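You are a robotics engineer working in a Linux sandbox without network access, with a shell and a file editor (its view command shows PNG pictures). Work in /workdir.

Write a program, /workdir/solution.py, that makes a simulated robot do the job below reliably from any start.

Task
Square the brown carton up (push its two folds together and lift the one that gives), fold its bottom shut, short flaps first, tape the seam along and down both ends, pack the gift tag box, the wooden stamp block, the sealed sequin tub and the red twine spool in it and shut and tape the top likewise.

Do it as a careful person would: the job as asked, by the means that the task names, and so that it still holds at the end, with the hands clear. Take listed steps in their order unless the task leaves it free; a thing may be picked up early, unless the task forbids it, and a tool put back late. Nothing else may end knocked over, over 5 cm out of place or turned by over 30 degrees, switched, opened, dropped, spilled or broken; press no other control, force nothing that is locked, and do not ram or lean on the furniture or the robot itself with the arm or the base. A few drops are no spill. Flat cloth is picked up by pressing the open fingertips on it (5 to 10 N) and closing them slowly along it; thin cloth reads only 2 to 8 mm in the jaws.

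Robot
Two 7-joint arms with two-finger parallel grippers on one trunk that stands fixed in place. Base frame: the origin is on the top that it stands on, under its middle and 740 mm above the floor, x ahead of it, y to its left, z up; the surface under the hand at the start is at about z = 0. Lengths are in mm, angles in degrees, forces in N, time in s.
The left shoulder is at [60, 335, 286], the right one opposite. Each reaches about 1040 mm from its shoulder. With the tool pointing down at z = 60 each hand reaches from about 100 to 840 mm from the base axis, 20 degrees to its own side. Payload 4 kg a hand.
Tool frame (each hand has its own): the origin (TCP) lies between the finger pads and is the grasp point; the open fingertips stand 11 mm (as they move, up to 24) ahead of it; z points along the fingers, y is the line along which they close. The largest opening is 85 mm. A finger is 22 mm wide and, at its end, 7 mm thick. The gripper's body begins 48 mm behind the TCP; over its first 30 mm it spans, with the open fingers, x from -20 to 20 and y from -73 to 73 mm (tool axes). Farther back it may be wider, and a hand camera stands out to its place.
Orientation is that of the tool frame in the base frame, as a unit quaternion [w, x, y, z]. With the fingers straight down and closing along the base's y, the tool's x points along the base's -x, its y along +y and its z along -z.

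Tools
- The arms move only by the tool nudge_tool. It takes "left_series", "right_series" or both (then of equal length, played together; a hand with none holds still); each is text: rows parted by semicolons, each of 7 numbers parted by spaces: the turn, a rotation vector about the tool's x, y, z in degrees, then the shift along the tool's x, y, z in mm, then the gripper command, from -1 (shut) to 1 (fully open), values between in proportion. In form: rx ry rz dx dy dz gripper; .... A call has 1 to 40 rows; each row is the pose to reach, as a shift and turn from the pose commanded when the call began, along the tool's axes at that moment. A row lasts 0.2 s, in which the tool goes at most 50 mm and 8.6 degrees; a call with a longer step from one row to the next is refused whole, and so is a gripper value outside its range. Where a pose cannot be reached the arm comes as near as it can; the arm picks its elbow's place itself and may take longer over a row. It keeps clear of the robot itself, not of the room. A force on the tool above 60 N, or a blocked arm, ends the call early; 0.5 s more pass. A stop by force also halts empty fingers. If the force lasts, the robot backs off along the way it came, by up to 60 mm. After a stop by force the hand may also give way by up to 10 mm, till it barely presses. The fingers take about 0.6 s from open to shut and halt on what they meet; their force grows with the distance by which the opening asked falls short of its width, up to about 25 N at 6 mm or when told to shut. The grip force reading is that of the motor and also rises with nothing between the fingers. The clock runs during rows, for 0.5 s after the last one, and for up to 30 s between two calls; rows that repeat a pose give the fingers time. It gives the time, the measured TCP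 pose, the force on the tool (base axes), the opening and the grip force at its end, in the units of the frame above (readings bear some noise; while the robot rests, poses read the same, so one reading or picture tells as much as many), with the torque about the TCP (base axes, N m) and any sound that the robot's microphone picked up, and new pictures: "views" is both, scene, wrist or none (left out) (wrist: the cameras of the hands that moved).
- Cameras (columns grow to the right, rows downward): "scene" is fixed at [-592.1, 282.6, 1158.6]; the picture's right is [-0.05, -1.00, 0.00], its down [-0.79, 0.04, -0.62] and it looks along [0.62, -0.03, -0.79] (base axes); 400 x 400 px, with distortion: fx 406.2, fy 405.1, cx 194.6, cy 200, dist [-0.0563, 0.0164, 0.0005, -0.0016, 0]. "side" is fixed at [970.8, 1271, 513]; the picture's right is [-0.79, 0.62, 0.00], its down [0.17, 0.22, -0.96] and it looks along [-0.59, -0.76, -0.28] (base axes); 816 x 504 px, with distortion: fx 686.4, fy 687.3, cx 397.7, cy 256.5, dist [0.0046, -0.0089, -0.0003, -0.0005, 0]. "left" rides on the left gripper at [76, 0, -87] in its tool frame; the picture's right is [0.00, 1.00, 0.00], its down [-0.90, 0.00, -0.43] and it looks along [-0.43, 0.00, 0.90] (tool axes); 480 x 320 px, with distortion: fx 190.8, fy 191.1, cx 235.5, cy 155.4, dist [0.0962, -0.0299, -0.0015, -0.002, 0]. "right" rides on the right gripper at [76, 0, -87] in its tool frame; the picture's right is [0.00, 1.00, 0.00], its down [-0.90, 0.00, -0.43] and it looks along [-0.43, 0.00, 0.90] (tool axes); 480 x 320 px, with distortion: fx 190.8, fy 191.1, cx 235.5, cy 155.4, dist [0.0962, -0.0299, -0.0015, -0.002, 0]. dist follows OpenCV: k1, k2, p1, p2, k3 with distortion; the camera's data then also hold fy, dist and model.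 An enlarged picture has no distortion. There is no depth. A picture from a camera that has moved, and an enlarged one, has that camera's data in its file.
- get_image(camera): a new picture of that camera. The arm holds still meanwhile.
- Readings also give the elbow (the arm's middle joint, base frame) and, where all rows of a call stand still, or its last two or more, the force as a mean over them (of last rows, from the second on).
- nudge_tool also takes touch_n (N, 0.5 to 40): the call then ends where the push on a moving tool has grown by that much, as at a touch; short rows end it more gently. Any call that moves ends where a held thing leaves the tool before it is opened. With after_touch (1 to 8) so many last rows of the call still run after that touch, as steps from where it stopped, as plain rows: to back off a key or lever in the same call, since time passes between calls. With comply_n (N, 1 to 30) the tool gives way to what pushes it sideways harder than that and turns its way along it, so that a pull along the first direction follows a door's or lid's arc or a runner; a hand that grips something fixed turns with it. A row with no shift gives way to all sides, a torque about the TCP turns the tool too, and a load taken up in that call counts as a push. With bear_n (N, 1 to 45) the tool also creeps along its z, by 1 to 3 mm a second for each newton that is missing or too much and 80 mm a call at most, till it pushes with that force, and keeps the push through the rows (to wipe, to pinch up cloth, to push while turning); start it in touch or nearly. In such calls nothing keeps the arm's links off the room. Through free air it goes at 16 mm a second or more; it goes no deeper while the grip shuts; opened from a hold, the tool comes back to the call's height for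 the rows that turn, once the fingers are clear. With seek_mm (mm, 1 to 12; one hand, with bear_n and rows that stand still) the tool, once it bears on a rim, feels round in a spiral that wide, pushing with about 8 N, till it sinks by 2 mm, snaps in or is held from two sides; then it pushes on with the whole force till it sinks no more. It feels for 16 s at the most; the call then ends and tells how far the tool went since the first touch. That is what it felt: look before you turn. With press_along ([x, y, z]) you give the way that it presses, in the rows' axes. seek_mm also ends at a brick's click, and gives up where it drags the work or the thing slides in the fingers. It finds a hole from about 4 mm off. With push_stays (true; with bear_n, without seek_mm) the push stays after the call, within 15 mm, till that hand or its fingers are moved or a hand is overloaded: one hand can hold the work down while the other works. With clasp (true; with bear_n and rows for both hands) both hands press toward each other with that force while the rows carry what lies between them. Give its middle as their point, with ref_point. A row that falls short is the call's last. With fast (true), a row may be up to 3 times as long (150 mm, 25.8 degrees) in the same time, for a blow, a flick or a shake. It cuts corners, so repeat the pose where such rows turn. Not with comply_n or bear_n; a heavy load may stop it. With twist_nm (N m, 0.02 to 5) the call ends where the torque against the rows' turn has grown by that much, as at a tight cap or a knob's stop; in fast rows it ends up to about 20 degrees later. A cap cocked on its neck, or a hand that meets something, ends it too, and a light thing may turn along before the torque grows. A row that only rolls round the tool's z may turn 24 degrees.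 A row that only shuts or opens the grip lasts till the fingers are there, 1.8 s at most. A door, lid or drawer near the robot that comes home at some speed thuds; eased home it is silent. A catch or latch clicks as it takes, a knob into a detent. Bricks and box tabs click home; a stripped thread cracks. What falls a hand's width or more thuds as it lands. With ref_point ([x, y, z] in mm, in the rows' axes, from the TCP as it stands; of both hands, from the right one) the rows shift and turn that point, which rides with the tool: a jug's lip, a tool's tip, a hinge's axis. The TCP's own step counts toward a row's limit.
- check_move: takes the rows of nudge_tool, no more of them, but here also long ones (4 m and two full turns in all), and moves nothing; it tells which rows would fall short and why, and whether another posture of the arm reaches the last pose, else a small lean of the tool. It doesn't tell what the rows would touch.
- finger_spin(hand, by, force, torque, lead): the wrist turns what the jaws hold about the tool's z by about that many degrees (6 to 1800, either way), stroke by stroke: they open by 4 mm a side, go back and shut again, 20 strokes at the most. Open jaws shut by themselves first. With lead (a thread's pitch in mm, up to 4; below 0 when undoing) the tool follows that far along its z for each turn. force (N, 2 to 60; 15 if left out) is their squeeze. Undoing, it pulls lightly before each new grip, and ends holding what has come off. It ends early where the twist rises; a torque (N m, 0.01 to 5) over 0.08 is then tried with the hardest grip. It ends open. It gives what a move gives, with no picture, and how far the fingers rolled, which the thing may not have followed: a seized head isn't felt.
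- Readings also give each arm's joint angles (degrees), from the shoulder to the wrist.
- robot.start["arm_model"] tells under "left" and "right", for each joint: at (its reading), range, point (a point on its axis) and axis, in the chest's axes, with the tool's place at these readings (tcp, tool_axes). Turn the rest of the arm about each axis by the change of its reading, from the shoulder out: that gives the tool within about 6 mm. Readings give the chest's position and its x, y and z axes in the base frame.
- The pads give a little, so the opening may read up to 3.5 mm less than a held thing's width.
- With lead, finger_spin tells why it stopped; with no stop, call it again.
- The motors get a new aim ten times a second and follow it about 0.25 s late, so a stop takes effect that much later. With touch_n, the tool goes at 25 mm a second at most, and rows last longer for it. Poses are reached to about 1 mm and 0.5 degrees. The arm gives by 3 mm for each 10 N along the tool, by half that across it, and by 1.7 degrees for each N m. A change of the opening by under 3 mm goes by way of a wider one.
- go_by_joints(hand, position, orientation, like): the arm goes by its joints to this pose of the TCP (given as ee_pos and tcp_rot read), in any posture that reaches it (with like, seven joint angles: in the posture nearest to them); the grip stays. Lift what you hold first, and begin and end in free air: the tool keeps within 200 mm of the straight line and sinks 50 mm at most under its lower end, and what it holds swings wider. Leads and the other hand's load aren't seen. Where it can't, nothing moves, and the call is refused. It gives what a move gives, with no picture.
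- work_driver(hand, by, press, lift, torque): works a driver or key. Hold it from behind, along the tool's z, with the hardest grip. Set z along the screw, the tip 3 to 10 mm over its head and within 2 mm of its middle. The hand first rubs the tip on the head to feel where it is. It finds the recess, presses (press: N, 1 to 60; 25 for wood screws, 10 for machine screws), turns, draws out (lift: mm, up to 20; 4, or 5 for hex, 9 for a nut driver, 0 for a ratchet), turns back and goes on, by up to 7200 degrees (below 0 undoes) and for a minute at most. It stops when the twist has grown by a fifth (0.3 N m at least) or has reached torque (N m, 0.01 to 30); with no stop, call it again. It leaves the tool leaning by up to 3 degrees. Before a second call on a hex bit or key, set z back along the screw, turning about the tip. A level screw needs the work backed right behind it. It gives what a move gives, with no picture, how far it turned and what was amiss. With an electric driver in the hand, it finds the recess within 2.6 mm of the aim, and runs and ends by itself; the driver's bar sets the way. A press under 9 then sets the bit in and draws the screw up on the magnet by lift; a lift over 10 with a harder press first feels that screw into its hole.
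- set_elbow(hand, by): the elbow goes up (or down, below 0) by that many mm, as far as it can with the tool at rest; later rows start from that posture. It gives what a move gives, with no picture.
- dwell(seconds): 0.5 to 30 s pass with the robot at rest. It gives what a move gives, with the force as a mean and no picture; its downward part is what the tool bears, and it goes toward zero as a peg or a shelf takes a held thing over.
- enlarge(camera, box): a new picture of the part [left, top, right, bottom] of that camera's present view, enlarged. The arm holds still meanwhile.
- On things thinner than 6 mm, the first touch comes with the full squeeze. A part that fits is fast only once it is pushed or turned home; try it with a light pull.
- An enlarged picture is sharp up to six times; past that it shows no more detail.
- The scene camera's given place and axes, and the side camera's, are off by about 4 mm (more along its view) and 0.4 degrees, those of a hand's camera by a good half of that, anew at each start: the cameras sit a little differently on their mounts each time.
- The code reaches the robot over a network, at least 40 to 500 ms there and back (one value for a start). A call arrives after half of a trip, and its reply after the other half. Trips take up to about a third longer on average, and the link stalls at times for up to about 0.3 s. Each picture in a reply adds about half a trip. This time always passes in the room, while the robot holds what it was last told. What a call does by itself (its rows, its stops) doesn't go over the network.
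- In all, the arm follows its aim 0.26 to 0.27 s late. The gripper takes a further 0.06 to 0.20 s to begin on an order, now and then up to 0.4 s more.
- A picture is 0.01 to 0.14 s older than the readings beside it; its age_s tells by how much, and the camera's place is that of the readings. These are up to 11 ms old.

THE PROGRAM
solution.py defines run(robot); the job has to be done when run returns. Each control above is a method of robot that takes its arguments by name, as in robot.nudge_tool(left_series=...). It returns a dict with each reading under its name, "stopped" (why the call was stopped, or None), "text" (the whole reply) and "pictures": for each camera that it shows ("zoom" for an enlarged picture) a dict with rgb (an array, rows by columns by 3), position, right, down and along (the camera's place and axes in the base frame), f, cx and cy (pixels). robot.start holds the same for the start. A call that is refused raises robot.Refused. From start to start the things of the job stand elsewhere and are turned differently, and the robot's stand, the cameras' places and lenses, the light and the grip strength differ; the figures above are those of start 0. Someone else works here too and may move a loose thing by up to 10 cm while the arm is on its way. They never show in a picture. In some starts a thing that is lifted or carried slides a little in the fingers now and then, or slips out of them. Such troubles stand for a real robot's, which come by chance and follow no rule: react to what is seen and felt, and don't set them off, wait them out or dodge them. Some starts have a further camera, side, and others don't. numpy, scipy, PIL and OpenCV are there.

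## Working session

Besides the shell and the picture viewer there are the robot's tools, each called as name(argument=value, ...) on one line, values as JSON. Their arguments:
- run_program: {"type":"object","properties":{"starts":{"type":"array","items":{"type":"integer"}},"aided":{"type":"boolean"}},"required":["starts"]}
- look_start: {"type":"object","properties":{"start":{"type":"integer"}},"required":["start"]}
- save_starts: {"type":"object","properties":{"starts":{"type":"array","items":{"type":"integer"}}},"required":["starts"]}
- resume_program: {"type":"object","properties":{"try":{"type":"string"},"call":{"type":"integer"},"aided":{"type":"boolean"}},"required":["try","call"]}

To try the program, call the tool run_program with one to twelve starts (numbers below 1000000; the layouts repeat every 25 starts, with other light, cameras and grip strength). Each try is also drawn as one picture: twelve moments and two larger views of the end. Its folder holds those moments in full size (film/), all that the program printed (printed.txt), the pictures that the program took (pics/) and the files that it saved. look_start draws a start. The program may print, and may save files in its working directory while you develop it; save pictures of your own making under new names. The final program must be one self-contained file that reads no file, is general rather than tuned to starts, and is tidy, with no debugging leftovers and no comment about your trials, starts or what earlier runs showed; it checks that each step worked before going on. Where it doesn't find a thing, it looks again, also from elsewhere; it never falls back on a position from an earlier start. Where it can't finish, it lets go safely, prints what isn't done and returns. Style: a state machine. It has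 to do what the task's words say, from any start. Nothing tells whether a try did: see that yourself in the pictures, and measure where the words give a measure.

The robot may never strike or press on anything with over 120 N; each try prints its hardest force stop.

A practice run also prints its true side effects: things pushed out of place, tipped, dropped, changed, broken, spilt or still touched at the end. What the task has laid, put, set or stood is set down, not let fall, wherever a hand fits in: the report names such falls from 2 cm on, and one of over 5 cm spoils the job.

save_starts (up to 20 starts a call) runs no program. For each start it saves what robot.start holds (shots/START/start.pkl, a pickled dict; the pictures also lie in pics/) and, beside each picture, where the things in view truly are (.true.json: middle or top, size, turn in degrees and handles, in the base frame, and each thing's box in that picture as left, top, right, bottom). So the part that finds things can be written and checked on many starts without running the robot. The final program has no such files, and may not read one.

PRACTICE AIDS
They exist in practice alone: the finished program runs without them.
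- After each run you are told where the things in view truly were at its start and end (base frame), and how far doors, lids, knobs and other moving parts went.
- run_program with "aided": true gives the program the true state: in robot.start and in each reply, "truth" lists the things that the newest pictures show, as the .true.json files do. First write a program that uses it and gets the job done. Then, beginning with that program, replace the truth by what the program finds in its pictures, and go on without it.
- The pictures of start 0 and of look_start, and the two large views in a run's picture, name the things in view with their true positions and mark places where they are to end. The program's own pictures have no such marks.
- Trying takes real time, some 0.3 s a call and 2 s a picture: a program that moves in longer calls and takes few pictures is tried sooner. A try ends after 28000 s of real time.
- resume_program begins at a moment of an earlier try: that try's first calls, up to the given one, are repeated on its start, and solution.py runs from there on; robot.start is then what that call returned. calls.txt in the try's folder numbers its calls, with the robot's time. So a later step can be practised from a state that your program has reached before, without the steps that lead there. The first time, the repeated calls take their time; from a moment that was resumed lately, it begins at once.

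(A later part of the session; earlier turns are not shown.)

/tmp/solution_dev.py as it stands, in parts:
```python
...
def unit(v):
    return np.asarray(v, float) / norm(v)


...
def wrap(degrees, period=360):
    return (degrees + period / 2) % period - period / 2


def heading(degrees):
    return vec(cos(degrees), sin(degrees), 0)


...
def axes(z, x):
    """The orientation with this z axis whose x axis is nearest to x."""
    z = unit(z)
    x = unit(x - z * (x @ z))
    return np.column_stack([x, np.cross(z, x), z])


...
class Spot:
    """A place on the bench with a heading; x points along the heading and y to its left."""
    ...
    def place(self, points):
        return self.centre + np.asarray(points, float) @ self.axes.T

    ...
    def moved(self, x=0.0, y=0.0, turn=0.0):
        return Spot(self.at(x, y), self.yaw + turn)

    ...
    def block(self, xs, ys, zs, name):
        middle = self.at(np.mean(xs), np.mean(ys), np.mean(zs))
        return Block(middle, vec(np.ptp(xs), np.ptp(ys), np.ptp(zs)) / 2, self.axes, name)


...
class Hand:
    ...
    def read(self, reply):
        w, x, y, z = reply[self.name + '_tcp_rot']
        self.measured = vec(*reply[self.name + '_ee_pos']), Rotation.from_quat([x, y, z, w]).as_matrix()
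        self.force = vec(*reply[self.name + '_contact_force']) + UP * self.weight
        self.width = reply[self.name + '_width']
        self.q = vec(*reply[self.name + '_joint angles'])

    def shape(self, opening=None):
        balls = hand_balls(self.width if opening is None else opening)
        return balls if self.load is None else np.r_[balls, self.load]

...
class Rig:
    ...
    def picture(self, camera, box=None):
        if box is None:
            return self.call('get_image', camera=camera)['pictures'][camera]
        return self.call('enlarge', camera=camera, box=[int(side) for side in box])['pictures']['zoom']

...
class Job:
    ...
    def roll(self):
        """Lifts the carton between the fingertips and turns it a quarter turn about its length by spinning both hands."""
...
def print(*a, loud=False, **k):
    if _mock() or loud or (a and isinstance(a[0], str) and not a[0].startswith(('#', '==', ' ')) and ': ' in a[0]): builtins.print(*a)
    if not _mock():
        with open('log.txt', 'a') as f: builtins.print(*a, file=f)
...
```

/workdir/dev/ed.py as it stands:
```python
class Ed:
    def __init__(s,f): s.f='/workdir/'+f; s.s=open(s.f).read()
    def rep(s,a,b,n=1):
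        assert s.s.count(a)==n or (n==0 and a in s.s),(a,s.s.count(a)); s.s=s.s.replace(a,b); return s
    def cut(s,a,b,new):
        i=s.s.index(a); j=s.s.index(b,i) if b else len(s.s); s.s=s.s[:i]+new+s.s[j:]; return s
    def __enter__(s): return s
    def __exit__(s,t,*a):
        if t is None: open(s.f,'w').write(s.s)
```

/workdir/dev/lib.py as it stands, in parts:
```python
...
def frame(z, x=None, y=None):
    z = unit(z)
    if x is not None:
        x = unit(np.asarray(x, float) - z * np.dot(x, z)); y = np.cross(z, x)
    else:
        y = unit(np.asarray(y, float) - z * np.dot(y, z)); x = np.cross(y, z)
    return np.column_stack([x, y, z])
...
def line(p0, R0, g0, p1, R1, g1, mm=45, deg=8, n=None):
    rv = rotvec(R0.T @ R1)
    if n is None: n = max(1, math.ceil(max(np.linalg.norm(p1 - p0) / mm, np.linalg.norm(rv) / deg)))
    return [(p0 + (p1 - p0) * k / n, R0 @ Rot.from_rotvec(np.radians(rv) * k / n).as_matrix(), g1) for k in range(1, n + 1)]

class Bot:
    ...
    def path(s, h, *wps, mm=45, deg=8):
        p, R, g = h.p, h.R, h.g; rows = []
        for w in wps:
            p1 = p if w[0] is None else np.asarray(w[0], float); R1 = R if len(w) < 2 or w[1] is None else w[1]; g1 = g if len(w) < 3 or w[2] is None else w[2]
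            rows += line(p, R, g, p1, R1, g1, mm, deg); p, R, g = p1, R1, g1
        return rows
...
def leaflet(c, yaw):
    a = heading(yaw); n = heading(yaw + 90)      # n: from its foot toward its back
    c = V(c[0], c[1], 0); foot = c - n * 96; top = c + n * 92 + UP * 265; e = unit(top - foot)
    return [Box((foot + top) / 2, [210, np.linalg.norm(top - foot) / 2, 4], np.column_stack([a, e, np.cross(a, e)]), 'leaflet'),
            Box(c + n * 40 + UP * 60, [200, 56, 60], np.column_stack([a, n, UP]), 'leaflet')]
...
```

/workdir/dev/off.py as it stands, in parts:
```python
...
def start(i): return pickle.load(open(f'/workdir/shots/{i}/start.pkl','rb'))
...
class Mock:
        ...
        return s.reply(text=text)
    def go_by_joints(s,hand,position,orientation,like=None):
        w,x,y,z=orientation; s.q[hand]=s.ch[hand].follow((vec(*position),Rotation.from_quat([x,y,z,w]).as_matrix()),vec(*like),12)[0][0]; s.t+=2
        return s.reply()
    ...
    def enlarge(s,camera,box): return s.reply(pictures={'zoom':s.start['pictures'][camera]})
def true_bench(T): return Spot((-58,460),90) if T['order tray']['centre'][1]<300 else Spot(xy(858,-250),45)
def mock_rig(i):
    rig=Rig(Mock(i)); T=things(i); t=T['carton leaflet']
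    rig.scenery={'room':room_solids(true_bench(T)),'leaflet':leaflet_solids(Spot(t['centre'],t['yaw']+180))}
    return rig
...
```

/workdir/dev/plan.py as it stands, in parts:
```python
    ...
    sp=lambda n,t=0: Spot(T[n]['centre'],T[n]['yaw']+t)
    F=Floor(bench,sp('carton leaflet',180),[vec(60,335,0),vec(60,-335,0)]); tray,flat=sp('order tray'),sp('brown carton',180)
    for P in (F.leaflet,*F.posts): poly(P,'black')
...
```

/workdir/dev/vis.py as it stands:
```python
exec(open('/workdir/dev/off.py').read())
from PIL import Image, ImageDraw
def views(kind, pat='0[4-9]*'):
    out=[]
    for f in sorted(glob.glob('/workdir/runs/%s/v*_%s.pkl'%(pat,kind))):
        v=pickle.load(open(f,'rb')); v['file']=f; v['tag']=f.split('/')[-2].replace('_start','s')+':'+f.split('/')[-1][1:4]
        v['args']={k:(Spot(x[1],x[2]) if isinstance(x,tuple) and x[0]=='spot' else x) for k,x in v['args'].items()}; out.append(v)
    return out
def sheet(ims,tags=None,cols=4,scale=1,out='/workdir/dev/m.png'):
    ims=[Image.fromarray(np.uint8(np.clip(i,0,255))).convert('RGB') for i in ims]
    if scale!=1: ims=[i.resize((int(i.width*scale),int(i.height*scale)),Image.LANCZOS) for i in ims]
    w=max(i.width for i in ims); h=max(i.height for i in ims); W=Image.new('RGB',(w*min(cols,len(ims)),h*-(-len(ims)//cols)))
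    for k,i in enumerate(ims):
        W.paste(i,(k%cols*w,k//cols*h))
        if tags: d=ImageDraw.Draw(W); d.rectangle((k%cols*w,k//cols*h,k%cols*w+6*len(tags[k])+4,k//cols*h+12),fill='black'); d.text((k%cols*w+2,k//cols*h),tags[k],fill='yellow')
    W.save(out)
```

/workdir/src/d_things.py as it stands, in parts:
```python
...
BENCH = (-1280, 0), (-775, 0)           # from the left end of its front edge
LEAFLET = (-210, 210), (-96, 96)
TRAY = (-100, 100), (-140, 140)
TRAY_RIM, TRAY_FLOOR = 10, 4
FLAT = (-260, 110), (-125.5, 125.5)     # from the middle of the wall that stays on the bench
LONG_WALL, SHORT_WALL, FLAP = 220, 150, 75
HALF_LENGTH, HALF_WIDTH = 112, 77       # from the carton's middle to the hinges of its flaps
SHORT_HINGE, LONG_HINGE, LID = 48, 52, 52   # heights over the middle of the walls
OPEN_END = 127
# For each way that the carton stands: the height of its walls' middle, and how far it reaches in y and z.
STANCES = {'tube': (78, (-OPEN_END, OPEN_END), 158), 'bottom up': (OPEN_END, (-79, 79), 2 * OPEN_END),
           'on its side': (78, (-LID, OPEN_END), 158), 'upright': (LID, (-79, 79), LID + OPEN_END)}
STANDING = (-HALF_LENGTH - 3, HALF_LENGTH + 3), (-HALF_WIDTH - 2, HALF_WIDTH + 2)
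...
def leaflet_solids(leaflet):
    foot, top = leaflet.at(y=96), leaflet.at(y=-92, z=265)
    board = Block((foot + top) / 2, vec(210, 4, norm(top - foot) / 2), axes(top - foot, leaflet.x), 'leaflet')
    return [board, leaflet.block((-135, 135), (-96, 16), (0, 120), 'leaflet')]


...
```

View /workdir/dev/m.png

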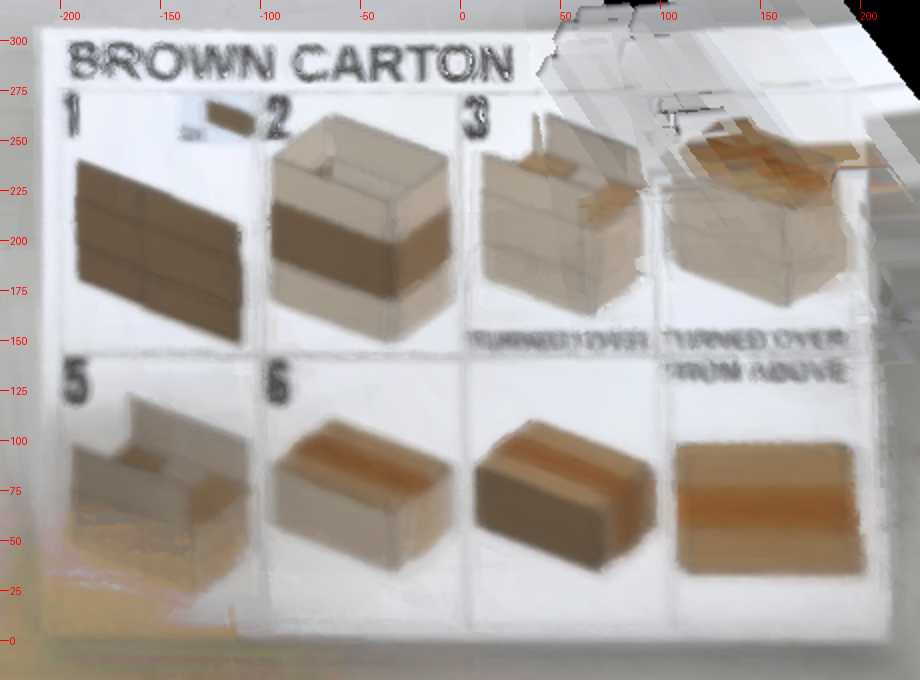

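```bash
cd /workdir && cat > src/e_vision.py <<'E'
# ---------------------------------------------------------------------------------------------- seeing
# A thing is found by laying the outline of its model over the edges in a picture. A model is a list of convex
# parts, back to front, each with its colour and its corners in the thing's own frame.

# Hue and saturation. 'bare' is whatever is not wood, and 'line' stands for a thin dark line.
COLOURS = {'card': (60, .33), 'print': (60, .16), 'wood': (63, .24), 'tape': (57, .6), 'teal': (-151, .5),
           'pink': (-2, .3), 'red': (25, .7), 'bare': (60, .2)}


class Sight:
    """A picture freed of distortion and colour cast."""

    def __init__(self, picture):
        self.position = vec(*picture['position'])
        self.axes = vec(picture['right'], picture['down'], picture['along']).T
        self.focal, self.centre = vec(picture['f'], picture.get('fy', picture['f'])), vec(picture['cx'], picture['cy'])
        rgb = picture['rgb'].astype(np.float32)
        if picture.get('dist') is not None:
            lens = np.r_[np.c_[np.diag(self.focal), self.centre], [UP]]
            maps = cv2.initUndistortRectifyMap(lens, vec(*picture['dist']), None, lens, rgb.shape[1::-1], cv2.CV_32FC1)
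            rgb = cv2.remap(rgb, *maps, cv2.INTER_LINEAR, borderMode=cv2.BORDER_REPLICATE)
        pixels = rgb[::4, ::4].reshape(-1, 3)
        pixels = pixels[(pixels.mean(1) > pixels.mean() * .8) & (pixels.max(1) < 252)]
        spread = np.ptp(pixels, axis=1) / pixels.mean(1)
        self.rgb = rgb / np.median(pixels[spread < np.percentile(spread, 15) + .1], 0)
        red, green, blue = np.moveaxis(cv2.GaussianBlur(self.rgb, (0, 0), .6), 2, 0)
        self.light = (red + green + blue) / 3
        self.chroma = np.dstack([red - green, (red + green) / 2 - blue]) / (self.light[..., None] + .12)
        black = ((self.light < .42) & (norm(self.chroma, axis=2) < .13)).astype(np.uint8)
        black = cv2.morphologyEx(black, cv2.MORPH_OPEN, np.ones((7, 7)))
        self.clear = 1 - cv2.dilate(black, np.ones((9, 9))).astype(np.float32)     # not hidden by the robot

    def pixels(self, points):
        local = (points - self.position) @ self.axes
        return self.centre + self.focal * local[..., :2] / np.maximum(local[..., 2:], 1)

    def on_level(self, pixels, height):
        rays = np.c_[(pixels - self.centre) / self.focal, np.ones(len(pixels))] @ self.axes.T
        return self.position + rays * (height - self.position[2]) / rays[:, 2:]

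    def tint(self, colour):
        """How much of that colour each pixel has, from 0 to 1."""
        if colour == 'line':
            around = cv2.morphologyEx(self.light, cv2.MORPH_CLOSE, np.ones((7, 7)))
            plain = cv2.dilate(norm(self.chroma, axis=2), np.ones((3, 3))) < .15
            return np.clip((1 - self.light / (around + 1e-3)) * 5, 0, 1) * plain
        hue, saturation = COLOURS[colour]
        along, across = self.chroma @ heading(hue)[:2], np.abs(self.chroma @ heading(hue + 90)[:2])
        share = np.clip((along - 1.5 * across) / saturation, 0, 1).astype(np.float32)
        return 1 - share if colour == 'bare' else share

    def edges(self, colour, blur):
        """For each pixel, the step out of that colour across and down, and the strength of a line."""
        soft = cv2.GaussianBlur(self.tint(colour), (0, 0), blur)
        down, across = np.gradient(soft * -2.5 * math.hypot(blur, 1))
        ridge = (soft - cv2.GaussianBlur(soft, (0, 0), 2 * blur + 2)) * math.hypot(blur, 1.5)
        layers = (0 * soft, 0 * soft, ridge) if colour == 'line' else (across, down, 0 * soft)
        return np.dstack(layers) * self.clear[..., None]

    @staticmethod
    def sample(image, pixels):
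        """The image at a table of pixels; 0 outside it."""
        return cv2.remap(image, np.clip(pixels, -9, 9e3).astype(np.float32), None, cv2.INTER_LINEAR)

    def share(self, colour, points):
        """The mean tint at those of the points that are in view, or None if few are."""
        pixels = self.pixels(points)[None]
        clear = self.sample(self.clear, pixels) > .9
        return self.sample(self.tint(colour), pixels)[clear].mean() if clear.mean() > .5 else None


class Outline:
    """Points along the edges that a model shows from the camera's place."""

    def __init__(self, sight, parts, spot, spacing):
        corners = [spot.place(points) for _, points in parts]
        pixels = [sight.pixels(points).astype(np.float32) for points in corners]
        hulls = [cv2.convexHull(points, returnPoints=False)[:, 0] for points in pixels]
        starts, rows = np.cumsum([0] + [len(points) for points in corners]), []
        for part, (points, ring) in enumerate(zip(pixels, hulls)):
            for a, b in zip(ring, np.roll(ring, -1)):
                span = points[b] - points[a]
                count = min(40, round(norm(span) / spacing + .2))
                rows += [(part, starts[part] + a, starts[part] + b, (i + .5) / count, *unit((span[1], -span[0])))
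                         for i in range(count)]
        rows = vec(*rows).reshape(-1, 6)
        self.ends, self.along, self.normals = rows[:, 1:3].astype(int), rows[:, 3:4], rows[:, 4:]
        owner, colours = rows[:, 0].astype(int), np.array([colour for colour, _ in parts])
        outside = sight.pixels(self.points(parts, spot)) + 1.5 * self.normals
        shown = np.ones(len(rows), bool)
        for part, (points, ring) in enumerate(zip(pixels, hulls)):
            spans = np.roll(points[ring], -1, 0) - points[ring]
            inside = ((outside[:, None] - points[ring]) * spans[:, ::-1] * [1, -1]).sum(2).max(1) < 0
            shown &= ~(inside & (owner != part) & ((owner < part) | (colours[owner] == colours[part])))
        self.ends, self.along, self.normals = self.ends[shown], self.along[shown], self.normals[shown]
        self.colours = colours[owner[shown]]

    def points(self, parts, spot):
        corners = spot.place(np.concatenate([points for _, points in parts]))
        return corners[self.ends[:, 0]] * (1 - self.along) + corners[self.ends[:, 1]] * self.along

    def strength(self, edges, pixels):
        """How well the picture's edges agree with the outline's points when these lie at a table of pixels."""
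        strength = np.zeros(pixels.shape[:2], np.float32)
        for colour, image in edges.items():
            own = self.colours == colour
            if own.any():
                weights = np.c_[self.normals[own], np.ones(own.sum())].astype(np.float32)
                strength[:, own] = np.einsum('ijk,jk->ij', Sight.sample(image, pixels[:, own]), weights)
        return strength


def search(sight, parts, guess, reach, turn, blur=2.5):
    """The likeliest places of a model within so many mm and degrees of a guess."""
    edges = {colour: sight.edges(colour, blur) for colour in {colour for colour, _ in parts}}
    corners = np.concatenate([points for _, points in parts])
    step = max(1.3 * blur * norm(guess.place(corners.mean(0)) - sight.position) / sight.focal[0], reach / 55)
    grid = np.array(list(itertools.product(*[np.arange(-int(reach / step), int(reach / step) + 1) * step] * 2, [0])))
    grid = grid[norm(grid, axis=1) <= reach]
    turns = math.ceil(math.radians(turn) * norm(corners[:, :2], axis=1).max() / step / 1.5)
    found = []
    for yaw in guess.yaw + np.linspace(-turn, turn, 2 * min(turns, 30) + 1):
        spot = Spot(guess.centre, yaw)
        outline = Outline(sight, parts, spot, 4 * blur)
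        strength = outline.strength(edges, sight.pixels(outline.points(parts, spot) + grid[:, None]))
        scores = strength.sum(1) * (1 - .15 * norm(grid, axis=1) / reach)
        found.append((scores.max(), Spot(guess.centre + grid[scores.argmax()], yaw)))
    places = []
    for _, spot in sorted(found, key=lambda entry: -entry[0]):
        if not any(spot.near(other, 3 * step, 15) for other in places):
            places.append(spot)
    return places[:3]


class Match:
    """A model drawn onto the edges near a first place. Its shape may change by about the slack of each value."""

    def __init__(self, sight, model, spot, shape=(), slack=()):
        edges = {colour: sight.edges(colour, 1) for colour in {colour for colour, _ in model(*shape)}}
        values = first = vec(*spot.centre[:2], spot.yaw, *shape)
        prior = np.diag(1 / vec(40, 40, 20, *slack) ** 2)

        def pixels(values):
            return sight.pixels(outline.points(model(*values[3:]), Spot(values[:2], values[2])))

        for window in (7, 5, 4, 3, 2, 2):
            outline = Outline(sight, model(*values[3:]), Spot(values[:2], values[2]), 4)
            now, offsets = pixels(values), np.arange(-2 * window, 2 * window + .1, .25)
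            strength = outline.strength(edges, now + offsets[:, None, None] * outline.normals)
            best = (strength * np.exp(-(offsets[:, None] / window) ** 2 / 3)).argmax(0)
            near = strength * (np.abs(offsets[:, None] - offsets[best]) < 1.6)
            misses = offsets[near.argmax(0)]
            weights = np.clip(near.max(0) * 5 - 1, 0, 1) / (1 + (2 * misses / window) ** 2) ** 2
            rates = np.array([((pixels(values + change) - now) * outline.normals).sum(1) / .1
                              for change in np.eye(len(values)) * .1])
            known = (rates * weights) @ rates.T / 4 + prior
            values = values + np.linalg.solve(known, (rates * weights) @ misses / 4 + prior @ (first - values))
        agree = (np.abs(misses) < 1.8) & (near.max(0) > .25)
        self.spot, self.shape, self.count = Spot(values[:2], values[2]), values[3:], agree.sum()
        self.share = self.count / max((sight.sample(sight.clear, now[None]) > .9).sum(), 1)
        self.doubt = np.sqrt(np.diag(np.linalg.inv(known)))


def match(sight, model, guess, reach=130, turn=36, shape=(), slack=(), share=.6, doubt=2.0, blur=2.5):
    """The best match of a model that is good enough: that share of its edges is seen, and they fix its place."""
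    matches = [Match(sight, model, spot, shape, slack) for spot in search(sight, model(*shape), guess, reach, turn, blur)]
    matches = [found for found in matches if found.share >= share and found.doubt[:2].max() < doubt]
    return max(matches, key=lambda found: found.count * found.share, default=None)


def box(xs, ys, zs):
    return vec(*itertools.product(xs, ys, zs))


def drum(x, y, radius, *zs):
    return vec(*[vec(x, y, z) + heading(angle) * radius for z in zs for angle in range(0, 360, 20)])


def bench_model():
    return [('bare', box((-900, 0), (-700, 0), [0]))]


def leaflet_model():
    """The drawings on the leaflet's board."""
    def carton(low, high):
        return (-45, high), (-15, high + 21), (45, high), (45, low), (15, low - 22), (-45, low)

    rows = ([((-44, 238), (40, 205), (40, 146), (-44, 178)), carton(169, 241), carton(181, 241), carton(185, 240)],
            [carton(48, 97), carton(57, 87), carton(57, 87), ((-44, 97), (46, 97), (46, 32), (-44, 32))])
    return [('print', vec(*[(148 - 100 * column - x, LEAFLET[1][1] - up * cos(LEAFLET_SLOPE), up * sin(LEAFLET_SLOPE))
                            for x, up in drawing])) for row in rows for column, drawing in enumerate(row)]


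def flat_model():
    return [('card', box(*FLAT, (1, 8)))]


def tray_model():
    corners = [vec(x * (TRAY[0][1] - 13), y * (TRAY[1][1] - 13), TRAY_RIM - 3) for x in (1, -1) for y in (1, -1)]
    return [('line', np.concatenate([corner + drum(0, 0, 12, 0)[::3] for corner in corners]))]


def gun_model():
    return [('teal', box((-53, 74), (-10.5, 10.5), (15, 43))), ('tape', drum(133, 27, 53, 5, 53)),
            ('teal', drum(133, 27, 37, 55))]


def item_model(item, base=TRAY_FLOOR):
    length, width, height = item.size
    if item.colour == 'red':
        return [('red', drum(0, 0, width / 2 - 2, base + 3, base + height)), ('card', drum(0, 0, width / 2, base + height))]
    if item.round:
        return [(item.colour, drum(0, 0, width / 2, base, base + height))]
    return [(item.colour, box((-length / 2, length / 2), (-width / 2, width / 2), (base, base + height)))]


def carton_model(stance, rolled=0.0, left=0.0, right=0.0, front=0.0, back=0.0, middle=None):
    """The carton in that stance and rolled on by an angle, with its upper flaps folded in by these angles."""
    def flap(hinge, inward, half, angle):
        edge, outer = hinge + FLAP * (inward * sin(angle) + UP * cos(angle)), 2 * (UP * sin(angle) - inward * cos(angle))
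        return vec(*[end + np.cross(UP, inward) * by + outer * face
                     for end in (hinge, edge) for by in (-half, half) for face in (1, -1)])

    low = -OPEN_END if stance in ('tube', 'bottom up') else -LID
    parts = [box((-HALF_LENGTH - 1, HALF_LENGTH + 1), (-HALF_WIDTH - 1, HALF_WIDTH + 1), (low, LID))]
    for side, short, long in ((1, left, front), (-1, right, back)):
        parts += [flap(vec(side * (HALF_LENGTH - 1), 0, SHORT_HINGE), vec(-side, 0, 0), SHORT_WALL / 2 - 2, short),
                  flap(vec(0, side * (HALF_WIDTH - 1), LONG_HINGE), vec(0, -side, 0), LONG_WALL / 2, long)]
    turn = rot((1, 0, 0), rolled - 90 * (stance in ('tube', 'on its side')))
    return [('card', part @ turn.T + UP * (middle or STANCES[stance][0])) for part in parts]
E
python3 - <<'E'
import sys; sys.path.insert(0,'/workdir/dev')
from ed import Ed
with Ed('src/d_things.py') as e:
    e.rep("LEAFLET = (-210, 210), (-96, 96)\n","LEAFLET, LEAFLET_SLOPE = ((-210, 210), (-96, 96)), 60\n")
    e.rep("leaflet.at(y=-92, z=265)","leaflet.at(y=96 - 306 * cos(LEAFLET_SLOPE), z=306 * sin(LEAFLET_SLOPE))")
    e.rep("leaflet.block((-135, 135), (-96, 16), (0, 120), 'leaflet')]","leaflet.block((-135, 135), (-96, 26), (0, 120), 'leaflet'),\n            leaflet.block(*LEAFLET, (0, 3), 'leaflet')]")
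E
cat >> dev/vis.py <<'E'
import warnings; warnings.simplefilter('ignore')
def sp(t,turn=0): return Spot(t['centre'],t['yaw']+turn)
def draw(s,parts,spot,im=None,c=(0,0,255)):
    im=np.ascontiguousarray(np.clip(s.rgb*170,0,255).astype(np.uint8)) if im is None else im
    if spot is not None:
        o=Outline(s,parts,spot,4)
        for x,y in np.round(s.pixels(o.points(parts,spot))).astype(int):
            if 0<=x<im.shape[1] and 0<=y<im.shape[0]: im[y,x:x+2]=c
    return im
def err(a,b,period=360): return np.r_[b.local(a.centre)[:2],wrap(a.yaw-b.yaw,period)]
def report(name,R):
    ok=[r for r in R if r[1] is not None]; E=np.array([r[2] for r in ok])
    print(name,'found %d/%d'%(len(ok),len(R)),'mean',np.median(E,0),'p90',np.percentile(abs(E),90,axis=0),'max',abs(E).max(0),'share p10/50',np.percentile([r[1].share*100 for r in ok],[10,50]).round(),'doubt p90',np.percentile([r[1].doubt[:3] for r in ok],90,axis=0))
    print('   missing',[r[0] for r in R if r[1] is None][:14]); print('   off',[(r[0],r[2].round().astype(int).tolist(),round(r[1].share,2)) for r in ok if abs(r[2][:2]).max()>7 or abs(r[2][2])>5][:10])
rng=np.random.default_rng(0)
def jitter(s,mm,deg): return s.moved(*rng.uniform(-mm,mm,2)*.7,rng.uniform(-deg,deg))
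E
cat > /tmp/t.py <<'E'
exec(open('/workdir/dev/vis.py').read())
def test(name,V,model,true,period=360,jit=(90,25),**k):
    R=[];t0=time.time(); ims=[]; tags=[]
    for v in V:
        try: T=true(v)
        except KeyError: continue
        s=Sight(v['view']); m=match(s,model,jitter(T,*jit),**k); R.append((v['tag'],m,err(m.spot,T,period) if m else None))
        if not m or abs(R[-1][2][:2]).max()>7: BAD.append((draw(s,model(),m and m.spot,draw(s,model(),T,c=(0,255,0))),name+' '+v['tag']))
    report(name+' %.2fs'%((time.time()-t0)/len(R)),R)
BAD=[]
test('flat',views('flat','063*')+views('layout','063*'),flat_model,lambda v:sp(v['truth']['brown carton'],180))
test('tray',views('tray','06[03]*'),tray_model,lambda v:sp(v['truth']['order tray']),180)
test('leaflet',views('layout','06*'),leaflet_model,lambda v:sp(v['truth']['carton leaflet'],180),share=.5)
test('gun',views('gun','06*'),gun_model,lambda v:(lambda t:Spot(t['handles'][0],t['yaw']))(v['truth']['teal tape gun']),share=.5)
if BAD: sheet(*zip(*BAD[:16]))
E
python3 /tmp/t.py
```

```text
flat 0.67s found 46/46 mean [-2.2  1.  -0.1] p90 [5.9 3.6 1.1] max [7.5 5.6 1.3] share p10/50 [69. 83.] doubt p90 [1.2 1.3 0.6]
   missing []
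   off [('063s107:038', [-8, 0, 1], np.float64(0.86))]
tray 0.45s found 25/27 mean [-1.2  1.2 -0.1] p90 [6.6 5.  0.3] max [7.9 8.7 0.6] share p10/50 [81. 89.] doubt p90 [0.7 0.6 0.4]
   missing ['060s13:443', '060s13:452']
   off [('063s100:022', [-8, 3, 0], np.float64(0.83)), ('063s101:014', [8, -3, 0], np.float64(0.87)), ('063s107:022', [-3, 9, 0], np.float64(0.9)), ('063s111:010', [8, 3, -1], np.float64(0.9))]
leaflet 0.61s found 28/28 mean [-0.4  1.2  0. ] p90 [2.5 3.2 0.4] max [4.4 5.1 0.7] share p10/50 [88. 91.] doubt p90 [1.  1.  0.4]
   missing []
   off []
gun 0.61s found 25/25 mean [-4.4  1.3 -0.3] p90 [6.3 3.9 1.3] max [10.8  5.4  2.3] share p10/50 [70. 81.] doubt p90 [1.2 1.5 1. ]
   missing []
   off [('063s100:011', [-11, 4, 0], np.float64(0.61))]
```

```bash
cd /workdir && cat > /tmp/t.py <<'E'
exec(open('/workdir/dev/vis.py').read())
import collections
from scipy.optimize import least_squares
O=collections.defaultdict(list)
MOD={'brown carton':(flat_model,180,360),'order tray':(tray_model,0,180),'carton leaflet':(leaflet_model,180,360),'teal tape gun':(gun_model,0,360)}
for v in views('flat','063*')+views('layout','063*')+views('tray','063*')+views('gun','063*'):
    s=Sight(v['view']); key=(v['tag'][4:7],round(v['view']['f']*10+v['view']['cx']))
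    for n,(model,turn,per) in MOD.items():
        t=v['truth'].get(n)
        if not t or n=='brown carton' and v['kind']=='gun': continue
        T=Spot(t['handles'][0],t['yaw']) if 'gun' in n else sp(t,turn)
        m=Match(s,model,T)
        if m.share>.65 and m.doubt[:2].max()<1.3:
            o=Outline(s,model(),m.spot,8); u=s.pixels(o.points(model(),m.spot)); ok=(u>0).all(1)&(u<[480,320]).all(1)
            O[key].append((s,o.points(model(),T)[ok],u[ok],o.normals[ok],n,err(m.spot,T,per),v['kind']))
for key,obs in sorted(O.items()):
    def res(p):
        out=[]
        for s,P,u,nn,*_ in obs:
            L=((P-s.position)@s.axes-p[:3])@Rotation.from_rotvec(p[3:],degrees=True).as_matrix(); out.append(((s.centre+s.focal*L[:,:2]/L[:,2:]-u)*nn).sum(1))
        return np.r_[np.concatenate(out),p[:3]/3,p[3:]/.4]
    r=least_squares(res,np.zeros(6)); print(key,len(obs),'rms px %.2f -> %.2f'%(res(np.zeros(6)).std(),r.fun.std()),r.x[:3],(r.x[3:]*100).round(), [o[4][:4]+str(o[5][:2].round().astype(int).tolist()) for o in obs[:5]])
E
python3 /tmp/t.py
```

```text
('100', 2144) 12 rms px 1.82 -> 0.99 [ 4.  -2.2  2.4] [-49.  -2.  24.] ['brow[-6, 2]', 'cart[-1, -3]', 'brow[-6, 4]', 'cart[-2, -1]', 'brow[-7, 4]']
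('101', 2144) 11 rms px 1.54 -> 1.06 [-1.  -5.3 -3.1] [-47.  38.   3.] ['brow[-4, -2]', 'cart[2, -1]', 'brow[-2, -3]', 'cart[0, -1]', 'brow[-3, -3]']
('103', 2144) 9 rms px 1.02 -> 0.91 [-3.1  0.4 -0.8] [-6. 31. 12.] ['brow[-4, 3]', 'cart[0, 0]', 'brow[-5, 1]', 'cart[0, 2]', 'brow[-1, 1]']
('104', 2144) 11 rms px 1.35 -> 0.88 [ 0.8 -4.4  0.4] [-69.  15.  -2.] ['brow[-3, 0]', 'cart[1, -3]', 'brow[-3, -1]', 'brow[-4, -2]', 'brow[-2, 3]']
('106', 2144) 6 rms px 1.40 -> 1.19 [-7.6 -2.3 -2.1] [-18.  88.  23.] ['brow[1, 1]', 'orde[4, 3]', 'cart[0, 1]', 'orde[2, 4]', 'orde[-4, 4]']
('107', 2144) 8 rms px 1.39 -> 1.09 [-0.5  1.   0.6] [-24.   7.  30.] ['brow[-6, 1]', 'cart[0, -1]', 'brow[-7, 0]', 'cart[-1, -1]', 'brow[-1, 3]']
('111', 2144) 9 rms px 1.62 -> 1.03 [-0.9 -4.4  0.4] [-15.  15.  14.] ['brow[2, 4]', 'brow[1, 3]', 'brow[0, 3]', 'brow[-4, -4]', 'cart[0, -5]']
('112', 2144) 12 rms px 1.62 -> 0.88 [-3.4 -0.1 -1.5] [12.  8. 25.] ['brow[0, -1]', 'cart[4, -2]', 'teal[-2, 3]', 'brow[1, -1]', 'cart[5, -1]']
('115', 2144) 11 rms px 1.13 -> 0.94 [ 1.6  0.9 -0.8] [ 1. -4. 28.] ['brow[-2, 2]', 'cart[2, 1]', 'brow[-2, 1]', 'cart[1, 2]', 'brow[-2, 1]']
('119', 2144) 9 rms px 1.06 -> 1.06 [0.  0.  0.2] [-1. -2. -3.] ['brow[0, 0]', 'brow[0, 0]', 'brow[-1, -2]', 'cart[1, -1]', 'orde[-4, 4]']
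('122', 2144) 14 rms px 1.34 -> 1.13 [1.2 0.1 0.1] [  5.   8. -10.] ['cart[1, -1]', 'cart[1, 0]', 'brow[1, 0]', 'orde[5, -8]', 'cart[0, 3]']
('123', 2144) 12 rms px 1.02 -> 0.78 [-0.8 -1.7 -1. ] [-8. 29. 16.] ['brow[-2, -1]', 'cart[1, 0]', 'brow[-2, 2]', 'cart[-1, 1]', 'brow[-2, 1]']
```

```bash
cd /workdir && cat > /tmp/t.py <<'E'
exec(open('/workdir/dev/vis.py').read())
ims=[];tags=[]
CAM=dict(position=HAND_CAMERA,right=(0,1,0),down=(-cos(25.5),0,-sin(25.5)),along=(-sin(25.5),0,cos(25.5)))
def fingers(): return [('card',box((-11,11),(s*42.5,s*49.5),(-27,11))) for s in (1,-1)]
for v in views('layout','063*')[::3][:4]:
    s=Sight({**v['view'],**CAM}); im=cv2.resize(np.uint8(np.clip(s.rgb**.6*200,0,255)),None,fx=3,fy=3,interpolation=cv2.INTER_CUBIC)
    o=Outline(s,fingers(),Spot((0,0),0),3)
    for x,y in (s.pixels(o.points(fingers(),Spot((0,0),0)))*3+1).round().astype(int): im[y:y+2,x:x+2]=(255,0,0)
    ims.append(im[510:870,270:1170]); tags.append(v['tag'])
for v in [v for v in views('tray','063*')+views('layout','063*') if v['tag'][4:7] in('119','122')][:4]:
    s=Sight(v['view']); im=cv2.resize(np.uint8(np.clip(s.rgb*170,0,255)),None,fx=3,fy=3,interpolation=cv2.INTER_CUBIC); T=sp(v['truth']['order tray'])
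    P=[('line',box(*TRAY,[10]))]; o=Outline(s,P,T,3); u=(s.pixels(o.points(P,T))*3+1).round().astype(int)
    for x,y in u[(u>0).all(1)]: im[y:y+2,x:x+2]=(255,0,0)
    c=np.clip(u.mean(0).astype(int),[450,180],[990,780]); ims.append(im[c[1]-180+60:c[1]+180+60,c[0]-450:c[0]+450]); tags.append(v['tag'])
sheet(ims[:2]+ims[4:8],tags[:2]+tags[4:],cols=2)
p=start(0)['pictures']['left']; print(p['right'],p['down'],p['along'],p['position'])
E
python3 /tmp/t.py
```

```text
[0. 1. 0.] [ 0.9 -0.   0.4] [ 0.4  0.  -0.9] [406.7 528.9 361.3]
```

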